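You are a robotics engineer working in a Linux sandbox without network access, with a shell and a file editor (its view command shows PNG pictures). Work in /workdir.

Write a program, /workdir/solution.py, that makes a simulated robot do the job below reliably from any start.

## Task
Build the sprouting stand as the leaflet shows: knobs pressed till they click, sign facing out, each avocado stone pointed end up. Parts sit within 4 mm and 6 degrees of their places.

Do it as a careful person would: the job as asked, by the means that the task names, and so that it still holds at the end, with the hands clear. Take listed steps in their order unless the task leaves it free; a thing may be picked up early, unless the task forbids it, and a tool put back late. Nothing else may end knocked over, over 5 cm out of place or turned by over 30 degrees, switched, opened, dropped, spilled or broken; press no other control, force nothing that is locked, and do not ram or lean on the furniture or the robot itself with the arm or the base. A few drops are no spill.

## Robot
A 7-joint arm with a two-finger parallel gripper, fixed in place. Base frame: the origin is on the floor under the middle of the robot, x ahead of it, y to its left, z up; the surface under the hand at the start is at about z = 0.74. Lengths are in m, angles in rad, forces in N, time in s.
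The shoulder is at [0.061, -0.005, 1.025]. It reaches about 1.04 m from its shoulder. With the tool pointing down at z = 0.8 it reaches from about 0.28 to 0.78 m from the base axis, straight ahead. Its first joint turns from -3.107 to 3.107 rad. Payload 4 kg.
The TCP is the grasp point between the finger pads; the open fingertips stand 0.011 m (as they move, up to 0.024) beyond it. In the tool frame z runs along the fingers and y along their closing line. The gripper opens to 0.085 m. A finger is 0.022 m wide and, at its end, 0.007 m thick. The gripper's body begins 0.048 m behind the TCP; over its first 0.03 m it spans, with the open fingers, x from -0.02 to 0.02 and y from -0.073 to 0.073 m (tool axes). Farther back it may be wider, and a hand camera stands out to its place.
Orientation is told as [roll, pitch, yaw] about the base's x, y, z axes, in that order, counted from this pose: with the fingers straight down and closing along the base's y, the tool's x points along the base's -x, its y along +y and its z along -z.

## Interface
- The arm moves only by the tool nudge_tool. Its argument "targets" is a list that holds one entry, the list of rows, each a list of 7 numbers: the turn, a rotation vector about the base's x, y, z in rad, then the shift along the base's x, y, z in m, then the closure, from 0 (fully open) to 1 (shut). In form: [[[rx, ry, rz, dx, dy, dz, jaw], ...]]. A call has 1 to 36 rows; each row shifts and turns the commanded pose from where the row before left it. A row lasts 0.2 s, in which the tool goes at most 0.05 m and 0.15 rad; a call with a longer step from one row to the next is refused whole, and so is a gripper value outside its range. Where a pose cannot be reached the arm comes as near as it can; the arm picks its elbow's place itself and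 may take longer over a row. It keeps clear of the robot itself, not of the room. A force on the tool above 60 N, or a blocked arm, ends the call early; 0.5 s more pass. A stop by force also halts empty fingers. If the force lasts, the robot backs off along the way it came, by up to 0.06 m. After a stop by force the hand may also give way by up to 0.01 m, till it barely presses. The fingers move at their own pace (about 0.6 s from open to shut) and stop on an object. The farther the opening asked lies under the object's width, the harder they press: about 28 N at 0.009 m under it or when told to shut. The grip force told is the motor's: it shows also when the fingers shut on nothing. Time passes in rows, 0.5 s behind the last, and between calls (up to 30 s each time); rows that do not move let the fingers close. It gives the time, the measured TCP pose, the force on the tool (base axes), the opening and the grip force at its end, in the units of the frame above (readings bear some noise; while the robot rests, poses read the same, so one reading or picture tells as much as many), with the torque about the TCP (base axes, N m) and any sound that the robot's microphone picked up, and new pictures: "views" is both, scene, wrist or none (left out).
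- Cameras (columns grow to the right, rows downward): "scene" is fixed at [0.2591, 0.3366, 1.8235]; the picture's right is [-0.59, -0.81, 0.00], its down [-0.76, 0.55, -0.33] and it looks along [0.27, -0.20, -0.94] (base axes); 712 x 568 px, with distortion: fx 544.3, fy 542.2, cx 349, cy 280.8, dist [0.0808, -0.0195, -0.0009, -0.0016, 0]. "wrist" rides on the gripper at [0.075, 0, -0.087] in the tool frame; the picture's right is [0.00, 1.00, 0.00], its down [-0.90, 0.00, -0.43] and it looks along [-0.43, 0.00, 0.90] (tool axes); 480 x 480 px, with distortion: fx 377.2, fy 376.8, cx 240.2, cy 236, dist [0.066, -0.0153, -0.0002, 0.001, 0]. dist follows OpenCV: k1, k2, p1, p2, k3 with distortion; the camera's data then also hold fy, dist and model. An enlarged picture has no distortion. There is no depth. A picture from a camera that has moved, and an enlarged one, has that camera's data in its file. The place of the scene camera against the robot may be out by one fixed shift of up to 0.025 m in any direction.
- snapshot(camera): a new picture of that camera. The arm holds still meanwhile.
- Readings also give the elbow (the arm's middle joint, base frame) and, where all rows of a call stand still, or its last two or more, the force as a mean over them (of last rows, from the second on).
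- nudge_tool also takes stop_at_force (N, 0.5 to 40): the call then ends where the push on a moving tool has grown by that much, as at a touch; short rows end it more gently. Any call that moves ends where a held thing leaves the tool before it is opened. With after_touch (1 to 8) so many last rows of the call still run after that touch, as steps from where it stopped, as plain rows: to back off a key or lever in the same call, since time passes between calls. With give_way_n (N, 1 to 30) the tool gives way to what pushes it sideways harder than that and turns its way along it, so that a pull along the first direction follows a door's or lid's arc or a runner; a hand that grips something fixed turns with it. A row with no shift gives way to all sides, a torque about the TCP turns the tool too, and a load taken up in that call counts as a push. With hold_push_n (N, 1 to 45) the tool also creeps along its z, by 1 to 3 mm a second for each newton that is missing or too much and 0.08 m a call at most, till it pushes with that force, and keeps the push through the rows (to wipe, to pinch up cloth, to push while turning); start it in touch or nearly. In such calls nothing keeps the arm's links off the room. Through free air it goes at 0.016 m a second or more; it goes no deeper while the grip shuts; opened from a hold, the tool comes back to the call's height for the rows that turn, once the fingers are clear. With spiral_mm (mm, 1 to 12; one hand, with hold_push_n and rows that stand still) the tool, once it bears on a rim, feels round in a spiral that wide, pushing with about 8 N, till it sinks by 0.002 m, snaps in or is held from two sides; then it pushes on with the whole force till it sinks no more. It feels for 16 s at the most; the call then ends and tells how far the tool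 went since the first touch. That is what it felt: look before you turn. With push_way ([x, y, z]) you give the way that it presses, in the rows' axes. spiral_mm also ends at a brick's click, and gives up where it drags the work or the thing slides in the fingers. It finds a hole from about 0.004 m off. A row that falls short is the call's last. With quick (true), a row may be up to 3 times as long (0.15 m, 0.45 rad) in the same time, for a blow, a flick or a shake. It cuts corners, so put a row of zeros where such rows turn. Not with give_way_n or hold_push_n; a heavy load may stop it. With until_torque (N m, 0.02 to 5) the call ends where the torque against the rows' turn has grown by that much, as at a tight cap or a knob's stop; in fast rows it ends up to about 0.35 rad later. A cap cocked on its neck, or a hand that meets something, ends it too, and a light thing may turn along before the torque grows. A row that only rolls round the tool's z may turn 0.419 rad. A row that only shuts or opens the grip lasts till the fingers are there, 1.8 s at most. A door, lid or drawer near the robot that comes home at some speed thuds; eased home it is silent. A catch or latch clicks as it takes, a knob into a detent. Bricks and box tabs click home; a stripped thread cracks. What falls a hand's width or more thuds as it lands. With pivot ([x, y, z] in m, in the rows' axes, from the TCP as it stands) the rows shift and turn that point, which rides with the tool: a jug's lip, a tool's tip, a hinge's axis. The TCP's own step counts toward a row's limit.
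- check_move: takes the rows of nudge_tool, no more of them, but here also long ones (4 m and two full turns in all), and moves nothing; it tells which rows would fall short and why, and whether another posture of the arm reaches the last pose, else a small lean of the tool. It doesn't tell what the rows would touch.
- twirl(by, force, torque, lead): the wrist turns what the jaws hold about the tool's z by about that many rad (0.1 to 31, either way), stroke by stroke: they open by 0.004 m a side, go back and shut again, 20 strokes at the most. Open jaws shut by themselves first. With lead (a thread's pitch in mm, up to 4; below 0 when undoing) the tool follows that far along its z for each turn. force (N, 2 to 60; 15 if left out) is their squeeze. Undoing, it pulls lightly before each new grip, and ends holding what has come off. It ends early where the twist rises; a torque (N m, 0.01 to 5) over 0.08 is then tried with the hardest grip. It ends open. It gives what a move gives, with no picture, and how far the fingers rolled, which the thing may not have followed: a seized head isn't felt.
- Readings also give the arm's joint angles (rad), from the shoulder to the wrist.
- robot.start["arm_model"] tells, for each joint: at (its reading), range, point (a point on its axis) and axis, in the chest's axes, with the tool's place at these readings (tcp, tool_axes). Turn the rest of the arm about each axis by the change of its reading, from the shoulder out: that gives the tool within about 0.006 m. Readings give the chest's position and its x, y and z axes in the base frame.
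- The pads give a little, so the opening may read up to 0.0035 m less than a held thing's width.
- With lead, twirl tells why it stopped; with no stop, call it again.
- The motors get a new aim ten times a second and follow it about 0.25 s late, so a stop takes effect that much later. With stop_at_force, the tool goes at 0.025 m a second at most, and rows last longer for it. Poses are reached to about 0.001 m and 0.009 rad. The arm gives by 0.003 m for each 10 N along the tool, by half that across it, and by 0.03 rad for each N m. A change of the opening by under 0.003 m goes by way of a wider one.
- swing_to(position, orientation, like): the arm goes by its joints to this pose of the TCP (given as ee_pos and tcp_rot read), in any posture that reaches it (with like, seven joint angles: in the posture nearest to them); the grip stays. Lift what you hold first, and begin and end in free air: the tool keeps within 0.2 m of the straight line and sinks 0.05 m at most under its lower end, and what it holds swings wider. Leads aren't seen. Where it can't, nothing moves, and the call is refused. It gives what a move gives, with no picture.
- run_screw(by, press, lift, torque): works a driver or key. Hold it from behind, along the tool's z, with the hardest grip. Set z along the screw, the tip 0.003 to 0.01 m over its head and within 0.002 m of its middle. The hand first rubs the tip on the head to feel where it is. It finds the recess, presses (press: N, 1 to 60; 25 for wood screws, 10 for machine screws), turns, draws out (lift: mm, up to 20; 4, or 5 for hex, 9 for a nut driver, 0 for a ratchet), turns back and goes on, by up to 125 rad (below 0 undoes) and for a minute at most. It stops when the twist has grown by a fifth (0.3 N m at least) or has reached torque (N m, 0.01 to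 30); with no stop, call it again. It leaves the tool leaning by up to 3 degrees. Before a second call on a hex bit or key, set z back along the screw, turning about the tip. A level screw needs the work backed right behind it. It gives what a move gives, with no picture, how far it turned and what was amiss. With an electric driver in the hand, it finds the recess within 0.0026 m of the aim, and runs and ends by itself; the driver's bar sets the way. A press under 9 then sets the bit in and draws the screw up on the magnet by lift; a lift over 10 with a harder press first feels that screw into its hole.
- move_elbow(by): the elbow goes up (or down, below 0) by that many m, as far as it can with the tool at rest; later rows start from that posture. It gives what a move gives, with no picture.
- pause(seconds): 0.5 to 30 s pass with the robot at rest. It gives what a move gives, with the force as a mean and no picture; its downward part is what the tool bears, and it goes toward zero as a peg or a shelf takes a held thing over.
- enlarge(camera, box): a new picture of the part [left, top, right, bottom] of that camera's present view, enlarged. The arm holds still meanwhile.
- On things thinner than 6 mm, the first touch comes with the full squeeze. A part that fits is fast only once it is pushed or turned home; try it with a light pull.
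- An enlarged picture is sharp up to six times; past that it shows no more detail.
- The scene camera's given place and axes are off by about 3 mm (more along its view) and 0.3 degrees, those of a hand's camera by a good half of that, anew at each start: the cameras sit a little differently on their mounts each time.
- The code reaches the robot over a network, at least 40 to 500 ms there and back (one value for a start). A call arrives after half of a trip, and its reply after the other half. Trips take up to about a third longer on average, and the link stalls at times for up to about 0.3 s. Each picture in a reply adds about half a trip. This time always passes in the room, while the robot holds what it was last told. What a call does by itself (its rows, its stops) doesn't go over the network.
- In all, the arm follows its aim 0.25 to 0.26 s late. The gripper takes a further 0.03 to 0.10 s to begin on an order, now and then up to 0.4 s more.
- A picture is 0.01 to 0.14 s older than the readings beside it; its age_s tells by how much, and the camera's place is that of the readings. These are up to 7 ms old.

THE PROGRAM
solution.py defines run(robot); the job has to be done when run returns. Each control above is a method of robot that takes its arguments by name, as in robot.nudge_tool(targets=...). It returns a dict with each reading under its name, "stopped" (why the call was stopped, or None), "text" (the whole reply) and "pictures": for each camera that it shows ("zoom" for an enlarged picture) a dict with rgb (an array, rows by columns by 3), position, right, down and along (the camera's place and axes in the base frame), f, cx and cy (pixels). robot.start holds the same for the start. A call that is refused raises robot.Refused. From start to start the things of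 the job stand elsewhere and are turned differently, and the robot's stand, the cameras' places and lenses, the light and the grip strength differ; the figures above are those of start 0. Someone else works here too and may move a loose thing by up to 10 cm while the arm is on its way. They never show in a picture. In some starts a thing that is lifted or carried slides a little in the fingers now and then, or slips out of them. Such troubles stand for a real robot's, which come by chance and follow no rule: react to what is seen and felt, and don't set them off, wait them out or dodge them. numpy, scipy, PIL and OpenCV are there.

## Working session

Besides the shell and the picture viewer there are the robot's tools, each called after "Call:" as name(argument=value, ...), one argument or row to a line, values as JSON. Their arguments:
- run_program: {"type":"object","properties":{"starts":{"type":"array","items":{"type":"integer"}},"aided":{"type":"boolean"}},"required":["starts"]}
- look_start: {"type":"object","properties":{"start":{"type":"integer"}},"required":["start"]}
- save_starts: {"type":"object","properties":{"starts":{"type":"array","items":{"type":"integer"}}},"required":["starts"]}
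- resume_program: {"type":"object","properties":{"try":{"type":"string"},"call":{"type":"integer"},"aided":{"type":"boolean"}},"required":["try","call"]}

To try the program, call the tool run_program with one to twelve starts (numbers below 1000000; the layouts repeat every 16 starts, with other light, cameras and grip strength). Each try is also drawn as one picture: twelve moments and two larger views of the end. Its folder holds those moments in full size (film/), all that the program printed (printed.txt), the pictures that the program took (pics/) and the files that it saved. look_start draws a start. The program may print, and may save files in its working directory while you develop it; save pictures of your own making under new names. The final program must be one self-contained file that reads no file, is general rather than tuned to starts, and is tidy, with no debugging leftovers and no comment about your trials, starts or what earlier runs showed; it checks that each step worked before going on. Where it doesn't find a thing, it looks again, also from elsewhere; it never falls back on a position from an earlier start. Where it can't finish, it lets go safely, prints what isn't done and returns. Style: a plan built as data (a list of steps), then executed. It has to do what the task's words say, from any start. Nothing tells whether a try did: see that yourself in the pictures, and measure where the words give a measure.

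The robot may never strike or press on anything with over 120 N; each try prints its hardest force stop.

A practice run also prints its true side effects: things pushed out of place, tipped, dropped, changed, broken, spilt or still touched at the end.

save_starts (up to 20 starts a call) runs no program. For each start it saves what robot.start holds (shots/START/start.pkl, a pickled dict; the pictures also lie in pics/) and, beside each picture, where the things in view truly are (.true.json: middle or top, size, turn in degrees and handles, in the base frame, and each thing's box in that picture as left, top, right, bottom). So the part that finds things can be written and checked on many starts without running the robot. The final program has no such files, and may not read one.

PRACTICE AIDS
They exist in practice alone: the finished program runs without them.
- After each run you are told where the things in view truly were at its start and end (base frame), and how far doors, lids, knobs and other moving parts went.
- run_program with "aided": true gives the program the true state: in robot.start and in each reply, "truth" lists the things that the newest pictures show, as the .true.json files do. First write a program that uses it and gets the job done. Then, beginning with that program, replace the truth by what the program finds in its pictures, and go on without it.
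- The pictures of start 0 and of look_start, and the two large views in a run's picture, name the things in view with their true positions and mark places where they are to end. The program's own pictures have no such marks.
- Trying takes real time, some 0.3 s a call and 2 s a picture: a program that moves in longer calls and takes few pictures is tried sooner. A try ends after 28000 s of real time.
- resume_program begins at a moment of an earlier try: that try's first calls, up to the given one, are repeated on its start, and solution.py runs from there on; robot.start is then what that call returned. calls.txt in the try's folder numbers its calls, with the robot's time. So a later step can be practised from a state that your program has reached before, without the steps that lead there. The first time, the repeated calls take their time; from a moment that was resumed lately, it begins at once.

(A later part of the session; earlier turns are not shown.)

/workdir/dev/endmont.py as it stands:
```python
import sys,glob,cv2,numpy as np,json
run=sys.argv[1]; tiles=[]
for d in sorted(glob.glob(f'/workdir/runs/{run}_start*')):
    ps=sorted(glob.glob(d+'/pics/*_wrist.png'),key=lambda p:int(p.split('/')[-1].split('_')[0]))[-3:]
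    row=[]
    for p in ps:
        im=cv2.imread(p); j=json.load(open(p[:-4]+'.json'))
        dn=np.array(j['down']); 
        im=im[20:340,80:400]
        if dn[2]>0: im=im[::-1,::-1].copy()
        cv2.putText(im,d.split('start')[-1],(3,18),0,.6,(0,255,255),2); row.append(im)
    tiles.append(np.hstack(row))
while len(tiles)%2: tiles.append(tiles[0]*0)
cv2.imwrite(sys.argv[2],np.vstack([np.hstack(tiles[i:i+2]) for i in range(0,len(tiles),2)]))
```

Call:
run_program(
  starts=[547,548,549,550,551,552,553,554,555,556,557,558],
)

```text
start 547: the program ran to its end; ended at 766 s after 441 calls; force stops 0; side effects: none; picture: runs/047_start547/film.png
truly, at the start (base frame, m): slotted oak base middle [0.49, 0.185, 0.755], turned -135.0 degrees; end board middle [0.561, 0.52, 0.79], turned 1.0 degrees; end board middle [0.611, 0.521, 0.79], turned 1.0 degrees; chalk sign middle [0.509, 0.519, 0.774], turned -89.0 degrees; holed deck middle [0.701, 0.109, 0.758], turned -96.0 degrees; clear beaker middle [0.62, -0.098, 0.786], turned 153.0 degrees; sprouting collar middle [0.539, -0.064, 0.75], turned 157.0 degrees; avocado stone middle [0.33, 0.368, 0.763], turned 8.0 degrees; sprouting collar middle [0.337, -0.023, 0.75], turned -2.0 degrees; avocado stone middle [0.639, 0.403, 0.767], turned -77.0 degrees; clear beaker middle [0.768, -0.069, 0.786], turned 87.0 degrees; sprouting collar middle [0.685, -0.172, 0.75], turned -88.0 degrees; avocado stone middle [0.693, 0.542, 0.763], turned -44.0 degrees; wooden knob middle [0.3, 0.095, 0.75], turned 98.0 degrees; wooden knob middle [0.431, -0.003, 0.75], turned 55.0 degrees; deck rest middle [0.701, 0.109, 0.747], turned -96.0 degrees
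truly, at the end (base frame, m): slotted oak base middle [0.49, 0.185, 0.755], turned -135.0 degrees; end board middle [0.579, 0.266, 0.797], turned 46.0 degrees; end board middle [0.411, 0.094, 0.797], turned -134.0 degrees; chalk sign middle [0.46, 0.213, 0.781], turned -135.0 degrees; holed deck middle [0.496, 0.18, 0.826], turned 46.0 degrees; clear beaker middle [0.495, 0.18, 0.816], turned -86.0 degrees; sprouting collar middle [0.546, 0.231, 0.864], turned -46.0 degrees; avocado stone middle [0.495, 0.181, 0.881], turned 98.0 degrees; clear beaker middle [0.446, 0.128, 0.816], turned 83.0 degrees; sprouting collar middle [0.446, 0.129, 0.864], turned 44.0 degrees; avocado stone middle [0.546, 0.231, 0.881], turned -167.0 degrees; clear beaker middle [0.545, 0.231, 0.816], turned 87.0 degrees; sprouting collar middle [0.495, 0.181, 0.864], turned 48.0 degrees; avocado stone middle [0.446, 0.129, 0.881], turned -14.0 degrees; wooden knob middle [0.579, 0.266, 0.841], turned 70.0 degrees; stone rack middle [0.639, 0.403, 0.746], turned -77.0 degrees
left collar: the part left the fingers
The stand is built.

start 548: the program ran to its end; ended at 2753 s after 1651 calls; force stops 0; side effects: none; picture: runs/047_start548/film.png
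truly, at the start (base frame, m): slotted oak base middle [0.415, 0.165, 0.755], turned -60.0 degrees; end board middle [0.558, 0.522, 0.79], turned 14.0 degrees; end board middle [0.607, 0.534, 0.79], turned 14.0 degrees; chalk sign middle [0.508, 0.51, 0.774], turned -76.0 degrees; holed deck middle [0.685, 0.175, 0.758], turned -90.0 degrees; clear beaker middle [0.533, -0.097, 0.786], turned 142.0 degrees; sprouting collar middle [0.9, -0.075, 0.75], turned 103.0 degrees; avocado stone middle [0.468, 0.38, 0.767], turned -93.0 degrees; clear beaker middle [0.619, -0.016, 0.786], turned -55.0 degrees; sprouting collar middle [0.715, -0.045, 0.75], turned 94.0 degrees; avocado stone middle [0.533, 0.376, 0.767], turned -93.0 degrees; clear beaker middle [0.74, -0.214, 0.786], turned 87.0 degrees; sprouting collar middle [0.578, 0.117, 0.75], turned 93.0 degrees; avocado stone middle [0.669, 0.387, 0.763], turned 46.0 degrees; wooden knob middle [0.319, -0.068, 0.75], turned -135.0 degrees; wooden knob middle [0.535, -0.017, 0.75], turned 5.0 degrees
truly, at the end (base frame, m): slotted oak base middle [0.392, 0.155, 0.755], turned -71.0 degrees; end board middle [0.361, 0.271, 0.797], turned 109.0 degrees; end board middle [0.441, 0.046, 0.797], turned -67.0 degrees; chalk sign middle [0.354, 0.142, 0.781], turned -72.0 degrees; holed deck middle [0.699, 0.177, 0.758], turned -90.0 degrees; clear beaker middle [0.533, -0.097, 0.786], turned 142.0 degrees; sprouting collar middle [0.9, -0.075, 0.75], turned 103.0 degrees; avocado stone middle [0.468, 0.38, 0.767], turned -93.0 degrees; clear beaker middle [0.619, -0.016, 0.786], turned -55.0 degrees; sprouting collar middle [0.715, -0.045, 0.75], turned 94.0 degrees; avocado stone middle [0.533, 0.376, 0.767],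 turned -94.0 degrees; clear beaker middle [0.74, -0.214, 0.786], turned 87.0 degrees; sprouting collar middle [0.578, 0.117, 0.75], turned 93.0 degrees; avocado stone middle [0.669, 0.387, 0.763], turned 46.0 degrees; wooden knob middle [0.319, -0.068, 0.75], turned -135.0 degrees; wooden knob middle [0.535, -0.017, 0.75], turned 5.0 degrees
right end board: the part left the fingers
right end board: it does not go in
right end board: a move ended early (stopped in row 3: the force on the tool changed by as much as was asked; the commanded pose now lies on the row's line, as far along as the tool got)
right end board: it does not go in
right end board: it does not go in
right end board: it does not go in
right end board: the base is not where it was
deck: the part left the fingers
deck: it does not go in
deck: it does not go in
deck: it does not go in
deck: it does not go in
deck: it does not go in
deck: the part left the fingers
deck: it does not go in
deck: it does not go in
deck: it does not go in
deck: the part left the fingers
deck: it does not go in
Giving up: too many attempts
Not done: deck, left knob, right knob, middle beaker, left beaker, right beaker, middle collar, left collar, right collar, middle stone, left stone, right stone

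start 549: the program ran to its end; ended at 781 s after 410 calls; force stops 0; side effects: none; picture: runs/047_start549/film.png
truly, at the start (base frame, m): slotted oak base middle [0.469, 0.234, 0.755], turned -165.0 degrees; end board middle [0.566, 0.537, 0.79], turned -21.0 degrees; end board middle [0.612, 0.518, 0.79], turned -21.0 degrees; chalk sign middle [0.518, 0.556, 0.774], turned -111.0 degrees; holed deck middle [0.694, 0.192, 0.758], turned -92.0 degrees; clear beaker middle [0.548, 0.008, 0.786], turned 66.0 degrees; sprouting collar middle [0.536, -0.081, 0.75], turned -11.0 degrees; avocado stone middle [0.482, 0.412, 0.767], turned -89.0 degrees; clear beaker middle [0.379, 0.062, 0.786], turned -3.0 degrees; sprouting collar middle [0.645, -0.03, 0.75], turned -24.0 degrees; avocado stone middle [0.548, 0.413, 0.767], turned -89.0 degrees; clear beaker middle [0.495, 0.077, 0.786], turned 95.0 degrees; sprouting collar middle [0.724, -0.148, 0.75], turned 114.0 degrees; avocado stone middle [0.708, 0.45, 0.763], turned -171.0 degrees; wooden knob middle [0.46, 0.005, 0.75], turned 89.0 degrees; wooden knob middle [0.381, -0.113, 0.75], turned -178.0 degrees
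truly, at the end (base frame, m): slotted oak base middle [0.469, 0.234, 0.755], turned -165.0 degrees; end board middle [0.587, 0.257, 0.797], turned 15.0 degrees; end board middle [0.355, 0.195, 0.797], turned 15.0 degrees; chalk sign middle [0.458, 0.273, 0.781], turned -165.0 degrees; holed deck middle [0.471, 0.226, 0.826], turned 15.0 degrees; clear beaker middle [0.471, 0.225, 0.816], turned 170.0 degrees; sprouting collar middle [0.402, 0.207, 0.864], turned 119.0 degrees; avocado stone middle [0.471, 0.226, 0.881], turned -74.0 degrees; clear beaker middle [0.401, 0.208, 0.816], turned 102.0 degrees; sprouting collar middle [0.541, 0.244, 0.864], turned 96.0 degrees; avocado stone middle [0.541, 0.244, 0.881], turned 45.0 degrees; clear beaker middle [0.54, 0.244, 0.816], turned -160.0 degrees; sprouting collar middle [0.471, 0.226, 0.864], turned 6.0 degrees; avocado stone middle [0.402, 0.207, 0.881], turned 144.0 degrees; wooden knob middle [0.587, 0.257, 0.841], turned 59.0 degrees; wooden knob middle [0.355, 0.195, 0.841], turned -163.0 degrees
The stand is built.

start 550: the program ran to its end; ended at 817 s after 404 calls; force stops 0; side effects: none; picture: runs/047_start550/film.png
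truly, at the start (base frame, m): slotted oak base middle [0.392, 0.225, 0.755], turned -171.0 degrees; end board middle [0.445, 0.52, 0.79], turned 25.0 degrees; end board middle [0.49, 0.541, 0.79], turned 25.0 degrees; chalk sign middle [0.398, 0.498, 0.774], turned -65.0 degrees; holed deck middle [0.685, 0.156, 0.758], turned -87.0 degrees; clear beaker middle [0.761, -0.199, 0.786], turned -164.0 degrees; sprouting collar middle [0.516, -0.097, 0.75], turned -163.0 degrees; avocado stone middle [0.489, 0.393, 0.767], turned -88.0 degrees; clear beaker middle [0.68, -0.172, 0.786], turned -171.0 degrees; sprouting collar middle [0.388, 0.096, 0.75], turned -104.0 degrees; avocado stone middle [0.555, 0.395, 0.767], turned -88.0 degrees; clear beaker middle [0.67, -0.07, 0.786], turned -101.0 degrees; sprouting collar middle [0.748, -0.109, 0.75], turned 0.0 degrees; avocado stone middle [0.706, 0.392, 0.763], turned -13.0 degrees; wooden knob middle [0.605, -0.002, 0.75], turned 179.0 degrees; wooden knob middle [0.569, 0.254, 0.75], turned -7.0 degrees
truly, at the end (base frame, m): slotted oak base middle [0.392, 0.225, 0.755], turned -171.0 degrees; end board middle [0.511, 0.235, 0.797], turned 9.0 degrees; end board middle [0.275, 0.199, 0.797], turned 9.0 degrees; chalk sign middle [0.386, 0.265, 0.781], turned -171.0 degrees; holed deck middle [0.393, 0.216, 0.826], turned 9.0 degrees; clear beaker middle [0.322, 0.205, 0.816], turned -156.0 degrees; sprouting collar middle [0.463, 0.228, 0.864], turned -35.0 degrees; avocado stone middle [0.392, 0.215, 0.881], turned 116.0 degrees; clear beaker middle [0.392, 0.216, 0.816], turned -73.0 degrees; sprouting collar middle [0.323, 0.205, 0.864], turned -110.0 degrees; avocado stone middle [0.463, 0.228, 0.881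], turned 55.0 degrees; clear beaker middle [0.463, 0.227, 0.816], turned -2.0 degrees; sprouting collar middle [0.392, 0.215, 0.864], turned 115.0 degrees; avocado stone middle [0.323, 0.204, 0.881], turned 56.0 degrees; wooden knob middle [0.511, 0.235, 0.841], turned 67.0 degrees; wooden knob middle [0.275, 0.199, 0.841], turned 168.0 degrees
The stand is built.

start 551: the program ran to its end; ended at 750 s after 403 calls; force stops 0; side effects: none; picture: runs/047_start551/film.png
truly, at the start (base frame, m): slotted oak base middle [0.522, 0.295, 0.755], turned -91.0 degrees; end board middle [0.461, 0.606, 0.79], turned -2.0 degrees; end board middle [0.511, 0.605, 0.79], turned -2.0 degrees; chalk sign middle [0.409, 0.608, 0.774], turned -92.0 degrees; holed deck middle [0.709, 0.355, 0.757], turned -92.0 degrees; clear beaker middle [0.366, 0.349, 0.786], turned 163.0 degrees; sprouting collar middle [0.591, -0.033, 0.75], turned -89.0 degrees; avocado stone middle [0.418, 0.479, 0.767], turned -88.0 degrees; clear beaker middle [0.706, 0.05, 0.786], turned -98.0 degrees; sprouting collar middle [0.58, 0.076, 0.75], turned -40.0 degrees; avocado stone middle [0.484, 0.482, 0.767], turned -88.0 degrees; clear beaker middle [0.843, -0.02, 0.786], turned 35.0 degrees; sprouting collar middle [0.462, 0.069, 0.75], turned 4.0 degrees; avocado stone middle [0.656, 0.623, 0.763], turned -50.0 degrees; wooden knob middle [0.42, 0.149, 0.75], turned -6.0 degrees; wooden knob middle [0.376, 0.087, 0.75], turned -93.0 degrees
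truly, at the end (base frame, m): slotted oak base middle [0.522, 0.295, 0.755], turned -91.0 degrees; end board middle [0.532, 0.415, 0.797], turned 89.0 degrees; end board middle [0.528, 0.175, 0.797], turned 89.0 degrees; chalk sign middle [0.481, 0.296, 0.781], turned -92.0 degrees; holed deck middle [0.529, 0.295, 0.826], turned 89.0 degrees; clear beaker middle [0.53, 0.367, 0.816], turned -78.0 degrees; sprouting collar middle [0.528, 0.296, 0.864], turned 30.0 degrees; avocado stone middle [0.528, 0.296, 0.881], turned 61.0 degrees; clear beaker middle [0.529, 0.295, 0.816], turned 67.0 degrees; sprouting collar middle [0.531, 0.367, 0.864], turned 154.0 degrees; avocado stone middle [0.531, 0.368, 0.881], turned -135.0 degrees; clear beaker middle [0.528, 0.224, 0.816], turned 109.0 degrees; sprouting collar middle [0.528, 0.224, 0.864], turned 107.0 degrees; avocado stone middle [0.528, 0.224, 0.881], turned -23.0 degrees; wooden knob middle [0.532, 0.415, 0.841], turned -142.0 degrees; wooden knob middle [0.528, 0.175, 0.841], turned 146.0 degrees
The stand is built.

start 552: the program ran to its end; ended at 996 s after 505 calls; force stops 0; side effects: none; picture: runs/047_start552/film.png
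truly, at the start (base frame, m): slotted oak base middle [0.56, 0.287, 0.755], turned -91.0 degrees; end board middle [0.472, 0.62, 0.79], turned 13.0 degrees; end board middle [0.521, 0.631, 0.79], turned 13.0 degrees; chalk sign middle [0.421, 0.608, 0.774], turned -77.0 degrees; holed deck middle [0.714, 0.239, 0.752], turned -98.0 degrees; clear beaker middle [0.533, 0.053, 0.786], turned -179.0 degrees; sprouting collar middle [0.461, -0.001, 0.75], turned 108.0 degrees; avocado stone middle [0.484, 0.485, 0.767], turned -94.0 degrees; clear beaker middle [0.632, 0.024, 0.786], turned 115.0 degrees; sprouting collar middle [0.658, -0.062, 0.75], turned 28.0 degrees; avocado stone middle [0.55, 0.481, 0.767], turned -94.0 degrees; clear beaker middle [0.459, 0.109, 0.786], turned 0.0 degrees; sprouting collar middle [0.76, -0.08, 0.75], turned 32.0 degrees; avocado stone middle [0.632, 0.59, 0.763], turned -49.0 degrees; wooden knob middle [0.447, 0.281, 0.75], turned -70.0 degrees; wooden knob middle [0.47, 0.164, 0.75], turned -163.0 degrees
truly, at the end (base frame, m): slotted oak base middle [0.56, 0.287, 0.755], turned -91.0 degrees; end board middle [0.57, 0.407, 0.797], turned 89.0 degrees; end board middle [0.566, 0.167, 0.797], turned 89.0 degrees; chalk sign middle [0.519, 0.287, 0.781], turned -91.0 degrees; holed deck middle [0.568, 0.287, 0.826], turned 89.0 degrees; clear beaker middle [0.568, 0.287, 0.816], turned -104.0 degrees; sprouting collar middle [0.567, 0.216, 0.864], turned -119.0 degrees; avocado stone middle [0.569, 0.287, 0.881], turned -5.0 degrees; clear beaker middle [0.57, 0.359, 0.816], turned -7.0 degrees; sprouting collar middle [0.569, 0.287, 0.864], turned 86.0 degrees; avocado stone middle [0.571, 0.359, 0.881], turned 101.0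 degrees; clear beaker middle [0.567, 0.215, 0.816], turned -136.0 degrees; sprouting collar middle [0.571, 0.359, 0.864], turned 136.0 degrees; avocado stone middle [0.567, 0.216, 0.881], turned -94.0 degrees; wooden knob middle [0.57, 0.407, 0.841], turned 137.0 degrees; wooden knob middle [0.566, 0.167, 0.841], turned 136.0 degrees
deck: the fingers did not get hold of the deck
The stand is built.

start 553: the program ran to its end; ended at 752 s after 435 calls; force stops 0; side effects: none; picture: runs/047_start553/film.png
truly, at the start (base frame, m): slotted oak base middle [0.435, 0.129, 0.755], turned -8.0 degrees; end board middle [0.6, 0.487, 0.79], turned 5.0 degrees; end board middle [0.65, 0.492, 0.79], turned 5.0 degrees; chalk sign middle [0.549, 0.482, 0.774], turned -85.0 degrees; holed deck middle [0.706, 0.176, 0.757], turned -84.0 degrees; clear beaker middle [0.318, -0.081, 0.786], turned 179.0 degrees; sprouting collar middle [0.682, -0.079, 0.75], turned 12.0 degrees; avocado stone middle [0.331, 0.362, 0.763], turned 60.0 degrees; clear beaker middle [0.673, -0.166, 0.786], turned 57.0 degrees; sprouting collar middle [0.477, -0.029, 0.75], turned -115.0 degrees; avocado stone middle [0.541, 0.311, 0.767], turned -121.0 degrees; clear beaker middle [0.377, -0.009, 0.786], turned -168.0 degrees; sprouting collar middle [0.875, -0.115, 0.75], turned 115.0 degrees; avocado stone middle [0.725, 0.451, 0.763], turned -82.0 degrees; wooden knob middle [0.607, -0.073, 0.75], turned -37.0 degrees; wooden knob middle [0.375, -0.065, 0.75], turned 0.0 degrees
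truly, at the end (base frame, m): slotted oak base middle [0.435, 0.129, 0.755], turned -8.0 degrees; end board middle [0.317, 0.154, 0.797], turned 172.0 degrees; end board middle [0.554, 0.119, 0.797], turned -9.0 degrees; chalk sign middle [0.429, 0.088, 0.781], turned -8.0 degrees; holed deck middle [0.436, 0.137, 0.826], turned -9.0 degrees; clear beaker middle [0.508, 0.126, 0.816], turned -148.0 degrees; sprouting collar middle [0.435, 0.137, 0.864], turned 64.0 degrees; avocado stone middle [0.435, 0.137, 0.881], turned 82.0 degrees; clear beaker middle [0.435, 0.137, 0.816], turned -162.0 degrees; sprouting collar middle [0.364, 0.147, 0.864], turned -48.0 degrees; avocado stone middle [0.364, 0.147, 0.881], turned -144.0 degrees; clear beaker middle [0.364, 0.147, 0.816], turned -41.0 degrees; sprouting collar middle [0.508, 0.125, 0.864], turned -160.0 degrees; avocado stone middle [0.508, 0.125, 0.881], turned -45.0 degrees; wooden knob middle [0.317, 0.154, 0.841], turned 104.0 degrees; wooden knob middle [0.554, 0.119, 0.841], turned 141.0 degrees
right collar: the fingers did not get hold of the collar
The stand is built.

start 554: the program ran to its end; ended at 841 s after 476 calls; force stops 0; side effects: none; picture: runs/047_start554/film.png
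truly, at the start (base frame, m): slotted oak base middle [0.541, 0.239, 0.755], turned -90.0 degrees; end board middle [0.469, 0.579, 0.79], turned -3.0 degrees; end board middle [0.519, 0.576, 0.79], turned -3.0 degrees; chalk sign middle [0.417, 0.582, 0.774], turned -93.0 degrees; holed deck middle [0.674, 0.236, 0.758], turned 90.0 degrees; clear beaker middle [0.723, 0.037, 0.786], turned 55.0 degrees; sprouting collar middle [0.835, -0.052, 0.75], turned 112.0 degrees; avocado stone middle [0.388, 0.42, 0.763], turned 159.0 degrees; clear beaker middle [0.591, -0.096, 0.786], turned -32.0 degrees; sprouting collar middle [0.404, 0.171, 0.75], turned -71.0 degrees; avocado stone middle [0.57, 0.43, 0.767], turned -90.0 degrees; clear beaker middle [0.569, 0.0, 0.786], turned -31.0 degrees; sprouting collar middle [0.701, -0.075, 0.75], turned 72.0 degrees; avocado stone middle [0.723, 0.491, 0.763], turned 160.0 degrees; wooden knob middle [0.445, 0.311, 0.75], turned 87.0 degrees; wooden knob middle [0.398, -0.013, 0.75], turned -127.0 degrees
truly, at the end (base frame, m): slotted oak base middle [0.541, 0.239, 0.755], turned -90.0 degrees; end board middle [0.55, 0.119, 0.797], turned 90.0 degrees; chalk sign middle [0.501, 0.238, 0.781], turned -90.0 degrees; holed deck middle [0.548, 0.24, 0.826], turned -90.0 degrees; clear beaker middle [0.549, 0.167, 0.816], turned 70.0 degrees; sprouting collar middle [0.549, 0.168, 0.864], turned -67.0 degrees; avocado stone middle [0.548, 0.24, 0.881], turned -21.0 degrees; clear beaker middle [0.549, 0.239, 0.816], turned -16.0 degrees; sprouting collar middle [0.548, 0.312, 0.864], turned -33.0 degrees; avocado stone middle [0.548, 0.312, 0.881], turned 15.0 degrees; clear beaker middle [0.548, 0.311, 0.816], turned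 134.0 degrees; sprouting collar middle [0.548, 0.24, 0.864], turned -77.0 degrees; avocado stone middle [0.549, 0.168, 0.881], turned 113.0 degrees; wooden knob middle [0.548, 0.359, 0.841], turned 177.0 degrees; wooden knob middle [0.55, 0.119, 0.841], turned 129.0 degrees; stone rack middle [0.57, 0.43, 0.746], turned -90.0 degrees
left collar: the fingers did not get hold of the collar
The stand is built.

start 555: the program ran to its end; ended at 1913 s after 906 calls; force stops 0; side effects: none; picture: runs/047_start555/film.png
truly, at the start (base frame, m): slotted oak base middle [0.429, 0.197, 0.755], turned -16.0 degrees; end board middle [0.47, 0.581, 0.79], turned 23.0 degrees; end board middle [0.516, 0.601, 0.79], turned 23.0 degrees; chalk sign middle [0.422, 0.56, 0.774], turned -67.0 degrees; holed deck middle [0.68, 0.241, 0.758], turned -85.0 degrees; clear beaker middle [0.874, -0.087, 0.786], turned 74.0 degrees; sprouting collar middle [0.481, -0.042, 0.75], turned -98.0 degrees; avocado stone middle [0.341, 0.389, 0.763], turned 57.0 degrees; clear beaker middle [0.635, 0.036, 0.786], turned -81.0 degrees; sprouting collar middle [0.606, -0.101, 0.75], turned -58.0 degrees; avocado stone middle [0.6, 0.421, 0.767], turned -92.0 degrees; clear beaker middle [0.57, 0.04, 0.786], turned 87.0 degrees; sprouting collar middle [0.716, -0.04, 0.75], turned -57.0 degrees; avocado stone middle [0.698, 0.548, 0.763], turned -47.0 degrees; wooden knob middle [0.404, 0.009, 0.75], turned -174.0 degrees; wooden knob middle [0.452, 0.043, 0.75], turned 156.0 degrees
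truly, at the end (base frame, m): slotted oak base middle [0.429, 0.197, 0.755], turned -16.0 degrees; end board middle [0.315, 0.237, 0.797], turned -16.0 degrees; end board middle [0.546, 0.172, 0.797], turned -16.0 degrees; chalk sign middle [0.418, 0.157, 0.781], turned -15.0 degrees; holed deck middle [0.43, 0.205, 0.826], turned 164.0 degrees; clear beaker middle [0.499, 0.185, 0.816], turned 59.0 degrees; sprouting collar middle [0.361, 0.224, 0.864], turned -39.0 degrees; avocado stone middle [0.431, 0.206, 0.881], turned 116.0 degrees; clear beaker middle [0.361, 0.224, 0.816], turned 8.0 degrees; sprouting collar middle [0.499, 0.184, 0.864], turned 178.0 degrees; avocado stone middle [0.361, 0.224, 0.881], turned -168.0 degrees; clear beaker middle [0.431, 0.205, 0.816], turned 116.0 degrees; sprouting collar middle [0.431, 0.206, 0.864], turned -5.0 degrees; avocado stone middle [0.497, 0.187, 0.878], turned -13.0 degrees; wooden knob middle [0.315, 0.237, 0.841], turned 170.0 degrees; wooden knob middle [0.546, 0.172, 0.841], turned 80.0 degrees
left knob: the fingers did not get hold of the knob
right collar: the part left the fingers
right stone: the part left the fingers
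right stone: the stone is not in its seat
right stone: it has worked loose in the fingers
right stone: a stone is nowhere to be seen
right stone: found no way to take hold of it
right stone: a stone is nowhere to be seen
right stone: a stone is nowhere to be seen
right stone: found no way to take hold of it
Giving up: too many attempts
Not done: right stone

start 556: the program ran to its end; ended at 736 s after 422 calls; force stops 0; side effects: none; picture: runs/047_start556/film.png
truly, at the start (base frame, m): slotted oak base middle [0.417, 0.181, 0.755], turned 14.0 degrees; end board middle [0.467, 0.554, 0.79], turned -18.0 degrees; end board middle [0.515, 0.539, 0.79], turned -18.0 degrees; chalk sign middle [0.418, 0.57, 0.774], turned -108.0 degrees; holed deck middle [0.689, 0.303, 0.757], turned -104.0 degrees; clear beaker middle [0.54, -0.061, 0.786], turned 66.0 degrees; sprouting collar middle [0.717, -0.124, 0.75], turned -64.0 degrees; avocado stone middle [0.452, 0.423, 0.767], turned -88.0 degrees; clear beaker middle [0.524, 0.328, 0.786], turned 137.0 degrees; sprouting collar middle [0.671, -0.034, 0.75], turned -100.0 degrees; avocado stone middle [0.518, 0.425, 0.767], turned -88.0 degrees; clear beaker middle [0.522, 0.034, 0.786], turned 61.0 degrees; sprouting collar middle [0.867, -0.069, 0.75], turned 126.0 degrees; avocado stone middle [0.627, 0.576, 0.763], turned 70.0 degrees; wooden knob middle [0.399, -0.027, 0.75], turned -35.0 degrees; wooden knob middle [0.441, 0.04, 0.75], turned -95.0 degrees
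truly, at the end (base frame, m): slotted oak base middle [0.417, 0.181, 0.755], turned 14.0 degrees; end board middle [0.298, 0.16, 0.797], turned -166.0 degrees; end board middle [0.532, 0.217, 0.797], turned -166.0 degrees; chalk sign middle [0.427, 0.141, 0.781], turned 14.0 degrees; holed deck middle [0.415, 0.189, 0.826], turned -166.0 degrees; clear beaker middle [0.414, 0.19, 0.816], turned 153.0 degrees; sprouting collar middle [0.415, 0.189, 0.864], turned -5.0 degrees; avocado stone middle [0.346, 0.17, 0.881], turned -119.0 degrees; clear beaker middle [0.345, 0.171, 0.816], turned -118.0 degrees; sprouting collar middle [0.346, 0.17, 0.864], turned -14.0 degrees; avocado stone middle [0.414, 0.189, 0.881], turned -135.0 degrees; clear beaker middle [0.485, 0.206, 0.816], turned -166.0 degrees; sprouting collar middle [0.486, 0.205, 0.864], turned 106.0 degrees; avocado stone middle [0.486, 0.205, 0.881], turned 9.0 degrees; wooden knob middle [0.532, 0.217, 0.841], turned -81.0 degrees; wooden knob middle [0.298, 0.16, 0.841], turned -96.0 degrees
right collar: the part left the fingers
The stand is built.

start 557: the program ran to its end; ended at 807 s after 448 calls; force stops 0; side effects: none; picture: runs/047_start557/film.png
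truly, at the start (base frame, m): slotted oak base middle [0.48, 0.119, 0.755], turned -33.0 degrees; end board middle [0.56, 0.486, 0.79], turned -22.0 degrees; end board middle [0.606, 0.467, 0.79], turned -22.0 degrees; chalk sign middle [0.512, 0.506, 0.774], turned -112.0 degrees; holed deck middle [0.7, 0.12, 0.758], turned -90.0 degrees; clear beaker middle [0.38, -0.147, 0.786], turned -75.0 degrees; sprouting collar middle [0.552, -0.061, 0.75], turned -84.0 degrees; avocado stone middle [0.434, 0.357, 0.767], turned -85.0 degrees; clear beaker middle [0.636, -0.076, 0.786], turned 68.0 degrees; sprouting collar middle [0.682, -0.205, 0.75], turned 126.0 degrees; avocado stone middle [0.499, 0.362, 0.767], turned -85.0 degrees; clear beaker middle [0.716, -0.107, 0.786], turned -90.0 degrees; sprouting collar middle [0.775, -0.194, 0.75], turned 37.0 degrees; avocado stone middle [0.665, 0.304, 0.763], turned 152.0 degrees; wooden knob middle [0.477, -0.154, 0.75], turned 108.0 degrees; wooden knob middle [0.603, -0.146, 0.75], turned 35.0 degrees
truly, at the end (base frame, m): slotted oak base middle [0.48, 0.119, 0.755], turned -33.0 degrees; end board middle [0.384, 0.191, 0.797], turned 147.0 degrees; end board middle [0.585, 0.06, 0.797], turned -33.0 degrees; chalk sign middle [0.458, 0.084, 0.781], turned -33.0 degrees; holed deck middle [0.485, 0.125, 0.826], turned 147.0 degrees; clear beaker middle [0.545, 0.086, 0.816], turned -19.0 degrees; sprouting collar middle [0.485, 0.125, 0.864], turned -57.0 degrees; avocado stone middle [0.485, 0.125, 0.881], turned -148.0 degrees; clear beaker middle [0.485, 0.125, 0.816], turned -99.0 degrees; sprouting collar middle [0.546, 0.086, 0.864], turned -26.0 degrees; avocado stone middle [0.546, 0.086, 0.881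], turned -163.0 degrees; clear beaker middle [0.425, 0.165, 0.816], turned -79.0 degrees; sprouting collar middle [0.424, 0.166, 0.864], turned 18.0 degrees; avocado stone middle [0.424, 0.166, 0.881], turned -167.0 degrees; wooden knob middle [0.585, 0.06, 0.841], turned 75.0 degrees; wooden knob middle [0.384, 0.191, 0.841], turned -133.0 degrees
The stand is built.

start 558: the program ran to its end; ended at 1224 s after 592 calls; force stops 0; side effects: none; picture: runs/047_start558/film.png
truly, at the start (base frame, m): slotted oak base middle [0.55, 0.225, 0.755], turned -90.0 degrees; end board middle [0.554, 0.568, 0.79], turned -3.0 degrees; end board middle [0.604, 0.565, 0.79], turned -3.0 degrees; chalk sign middle [0.502, 0.571, 0.774], turned -93.0 degrees; holed deck middle [0.682, 0.226, 0.758], turned -92.0 degrees; clear beaker middle [0.775, -0.091, 0.786], turned -104.0 degrees; sprouting collar middle [0.397, 0.219, 0.75], turned -79.0 degrees; avocado stone middle [0.423, 0.408, 0.763], turned -17.0 degrees; clear beaker middle [0.409, 0.07, 0.786], turned 137.0 degrees; sprouting collar middle [0.729, 0.025, 0.75], turned -57.0 degrees; avocado stone middle [0.57, 0.426, 0.767], turned -101.0 degrees; clear beaker middle [0.394, -0.03, 0.786], turned -113.0 degrees; sprouting collar middle [0.584, -0.036, 0.75], turned 15.0 degrees; avocado stone middle [0.682, 0.517, 0.763], turned 133.0 degrees; wooden knob middle [0.405, 0.336, 0.75], turned -126.0 degrees; wooden knob middle [0.691, -0.135, 0.75], turned -93.0 degrees
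truly, at the end (base frame, m): slotted oak base middle [0.55, 0.225, 0.755], turned -90.0 degrees; end board middle [0.558, 0.345, 0.797], turned 90.0 degrees; end board middle [0.558, 0.105, 0.797], turned 90.0 degrees; chalk sign middle [0.509, 0.226, 0.781], turned -90.0 degrees; holed deck middle [0.557, 0.225, 0.826], turned 90.0 degrees; clear beaker middle [0.558, 0.153, 0.816], turned -177.0 degrees; sprouting collar middle [0.558, 0.153, 0.864], turned 37.0 degrees; avocado stone middle [0.556, 0.225, 0.881], turned -106.0 degrees; clear beaker middle [0.557, 0.224, 0.816], turned -13.0 degrees; sprouting collar middle [0.558, 0.297, 0.864], turned 15.0 degrees; avocado stone middle [0.558, 0.296, 0.881], turned 4.0 degrees; clear beaker middle [0.557, 0.296, 0.816], turned 112.0 degrees; sprouting collar middle [0.556, 0.225, 0.864], turned -135.0 degrees; avocado stone middle [0.557, 0.153, 0.881], turned 12.0 degrees; wooden knob middle [0.558, 0.345, 0.841], turned 39.0 degrees; wooden knob middle [0.558, 0.105, 0.841], turned 102.0 degrees
middle collar: the part left the fingers
right collar: the part left the fingers
The stand is built.
```

```bash
cd /workdir && cmp solution.py dev/solution_046.py && echo same && head -30 dev/ends.py && ls runs | tail -30
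```

```text
same
import re, sys, numpy as np
SE={'end board':([(-120,8),(120,8)],797),'chalk sign':([(0,-41.4)],781),'holed deck':([(0,8)],826),'wooden knob':([(-120,8),(120,8)],841),
 'clear beaker':([(x,8) for x in(-72,0,72)],816),'sprouting collar':([(x,8) for x in(-72,0,72)],864),'avocado stone':([(x,8) for x in(-72,0,72)],881)}
for line in open(sys.argv[1]):
    no,rest=line.split(' ',1)
    th=[(m[0].strip(),np.array(eval(m[1]))*1000,float(m[2])) for m in re.findall(r'([a-z ]+) middle (\[[^\]]*\]), turned (-?[\d.]+)',rest)]
    b=[t for t in th if 'base' in t[0]][0]; a=np.radians(b[2]); R=np.array([[np.cos(a),np.sin(a)],[-np.sin(a),np.cos(a)]])
    out=[]
    for k,(seats,z) in SE.items():
        offs=[];tw=[]
        for n,p,y in th:
            if n==k:
                q=R@(p[:2]-b[1][:2]); offs.append(min(np.linalg.norm([*(q-s),p[2]-z]) for s in seats))
                per=360 if k=='chalk sign' else 180
                tw.append(abs((y-b[2]+per/2)%per-per/2))
        out.append(f"{k.split()[1]} {len(offs)}/{len(seats)} {max(offs,default=0):.1f}"+(f" {max(tw,default=0):.0f}deg" if k.split()[1] in('board','sign','deck') else ''))
    print(no,' | '.join(out))
044_start530
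044_start531
044_start532
044_start533
044_start534
045_start524
046_start535
046_start536
046_start537
046_start538
046_start539
046_start540
046_start541
046_start542
046_start543
046_start544
046_start545
046_start546
047_start547
047_start548
047_start549
047_start550
047_start551
047_start552
047_start553
047_start554
047_start555
047_start556
047_start557
047_start558
```

```bash
cd /workdir && timeout 100 python dev/endmont.py 047 dev/end047.png; ls -la dev/end047.png; ls runs/047_start548 runs/047_start555
```

```text
-rw-r--r-- 1 agent agent 5225634 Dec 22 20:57 dev/end047.png
runs/047_start548:
calls.txt
film
film.png
pics
printed.txt
solution.py

runs/047_start555:
calls.txt
film
film.png
pics
printed.txt
solution.py
```

View /workdir/dev/end047.png

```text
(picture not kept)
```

View /workdir/runs/047_start548/film.png

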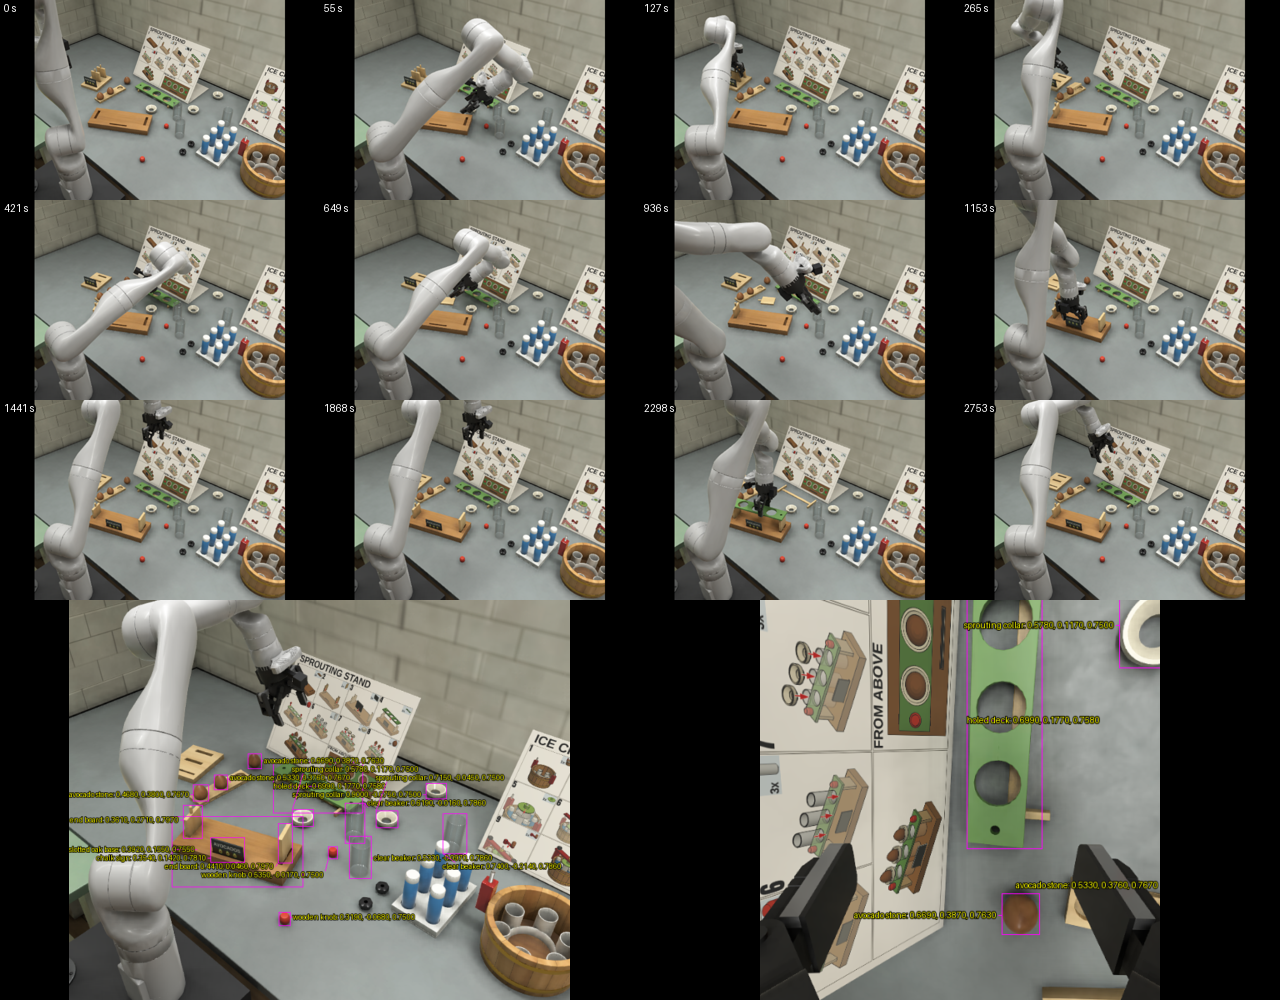

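View /workdir/runs/047_start555/film.png

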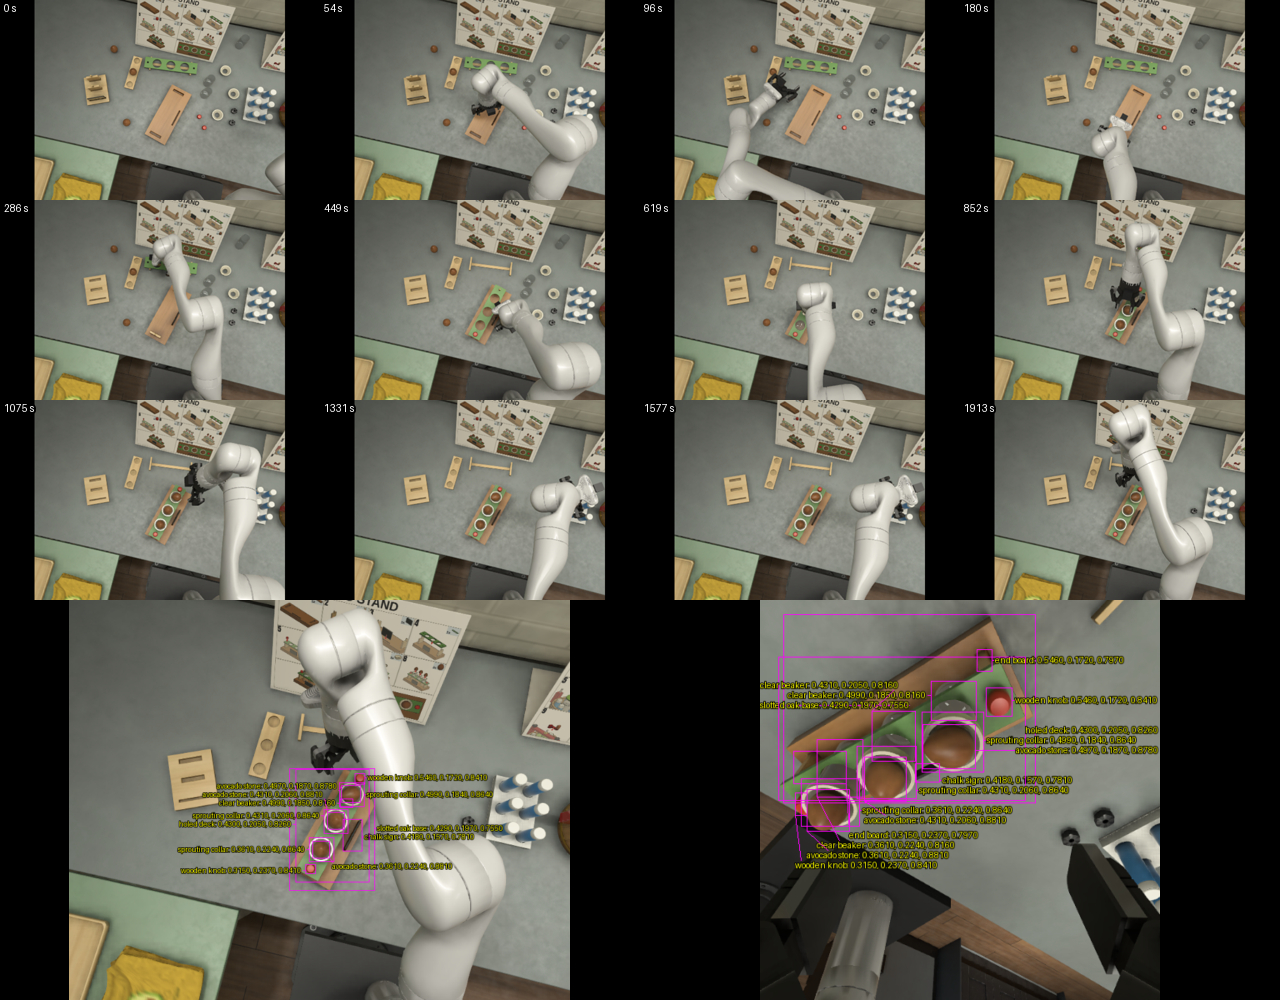

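```bash
cd /workdir && for s in 547 548 549 550 551 552 553 554 555 556 557 558; do echo "== $s"; cat runs/047_start$s/printed.txt | cut -c1-220 | head -40; done
```

```text
== 547
left collar: the part left the fingers
The stand is built.
== 548
right end board: the part left the fingers
right end board: it does not go in
right end board: a move ended early (stopped in row 3: the force on the tool changed by as much as was asked; the commanded pose now lies on the row's line, as far along as the tool got)
right end board: it does not go in
right end board: it does not go in
right end board: it does not go in
right end board: the base is not where it was
deck: the part left the fingers
deck: it does not go in
deck: it does not go in
deck: it does not go in
deck: it does not go in
deck: it does not go in
deck: the part left the fingers
deck: it does not go in
deck: it does not go in
deck: it does not go in
deck: the part left the fingers
deck: it does not go in
Giving up: too many attempts
Not done: deck, left knob, right knob, middle beaker, left beaker, right beaker, middle collar, left collar, right collar, middle stone, left stone, right stone
== 549
The stand is built.
== 550
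The stand is built.
== 551
The stand is built.
== 552
deck: the fingers did not get hold of the deck
The stand is built.
== 553
right collar: the fingers did not get hold of the collar
The stand is built.
== 554
left collar: the fingers did not get hold of the collar
The stand is built.
== 555
left knob: the fingers did not get hold of the knob
right collar: the part left the fingers
right stone: the part left the fingers
right stone: the stone is not in its seat
right stone: it has worked loose in the fingers
right stone: a stone is nowhere to be seen
right stone: found no way to take hold of it
right stone: a stone is nowhere to be seen
right stone: a stone is nowhere to be seen
right stone: found no way to take hold of it
Giving up: too many attempts
Not done: right stone
== 556
right collar: the part left the fingers
The stand is built.
== 557
The stand is built.
== 558
middle collar: the part left the fingers
right collar: the part left the fingers
The stand is built.
```

```bash
cd /workdir && python -m py_compile solution.py && echo compiles && for d in runs/046_start* runs/047_start*; do cmp -s solution.py $d/solution.py && echo -n "same " || echo -n "DIFF "; done; echo; grep -n -i "click\|snap\b" solution.py | head -20; head -5 runs/047_start549/calls.txt | cut -c1-200; grep -c -i click runs/04[67]_start*/calls.txt; grep -n "open(\|pickle\|truth\|imwrite\|np.load" solution.py; for s in runs/046_start*; do echo "$s: $(cat $s/printed.txt | tr '\n' '|' | cut -c1-250)"; done
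```

```text
compiles
same same same same same same same same same same same same same same same same same same same same same same same same 
132:        self.clicks = 0
140:        self.clicks += any(sound in str(reply.get("heard")) for sound in ("snap", "click"))
1465:    def snap(self):
1489:            views.append(self.snap())
1516:            yield self.snap()
1709:            view = self.snap()
1827:        part, clicks = loose[0], self.arm.clicks
1836:            clicks = self.arm.clicks
1840:        if step.kind == "knob" and self.arm.clicks == clicks:
1919:            over, ready, clicks = raised(put, entry + 0.02), raised(put, entry + 0.004), arm.clicks
1925:                if arm.clicks > clicks if step.kind == "knob" else short < 2.5 * MM:
1940:        self.eyes.measure_load(self.eyes.snap())
1962:        """Presses on the knob with the shut fingers till it clicks or goes no further."""
1963:        arm, clicks = self.arm, self.arm.clicks
1972:            if arm.clicks > clicks:
1981:                 list(eyes.look_around(part, 2, (45, 55), 0.24)) if part.kind == "sign" else []) or [eyes.snap()]
1 8.8 s swing_to
2 10.2 s nudge_tool
3 10.4 s snapshot
4 12.6 s nudge_tool
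5 12.8 s snapshot
runs/046_start535/calls.txt:0
runs/046_start536/calls.txt:0
runs/046_start537/calls.txt:0
runs/046_start538/calls.txt:0
runs/046_start539/calls.txt:0
runs/046_start540/calls.txt:0
runs/046_start541/calls.txt:0
runs/046_start542/calls.txt:0
runs/046_start543/calls.txt:0
runs/046_start544/calls.txt:0
runs/046_start545/calls.txt:0
runs/046_start546/calls.txt:0
runs/047_start547/calls.txt:0
runs/047_start548/calls.txt:0
runs/047_start549/calls.txt:0
runs/047_start550/calls.txt:0
runs/047_start551/calls.txt:0
runs/047_start552/calls.txt:0
runs/047_start553/calls.txt:0
runs/047_start554/calls.txt:0
runs/047_start555/calls.txt:0
runs/047_start556/calls.txt:0
runs/047_start557/calls.txt:0
runs/047_start558/calls.txt:0
runs/046_start535: The stand is built.|
runs/046_start536: The stand is built.|
runs/046_start537: The stand is built.|
runs/046_start538: The stand is built.|
runs/046_start539: The stand is built.|
runs/046_start540: right stone: the part left the fingers|The stand is built.|
runs/046_start541: right end board: the arm did not get there|The stand is built.|
runs/046_start542: The stand is built.|
runs/046_start543: The stand is built.|
runs/046_start544: The stand is built.|
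runs/046_start545: The stand is built.|
runs/046_start546: The stand is built.|
```

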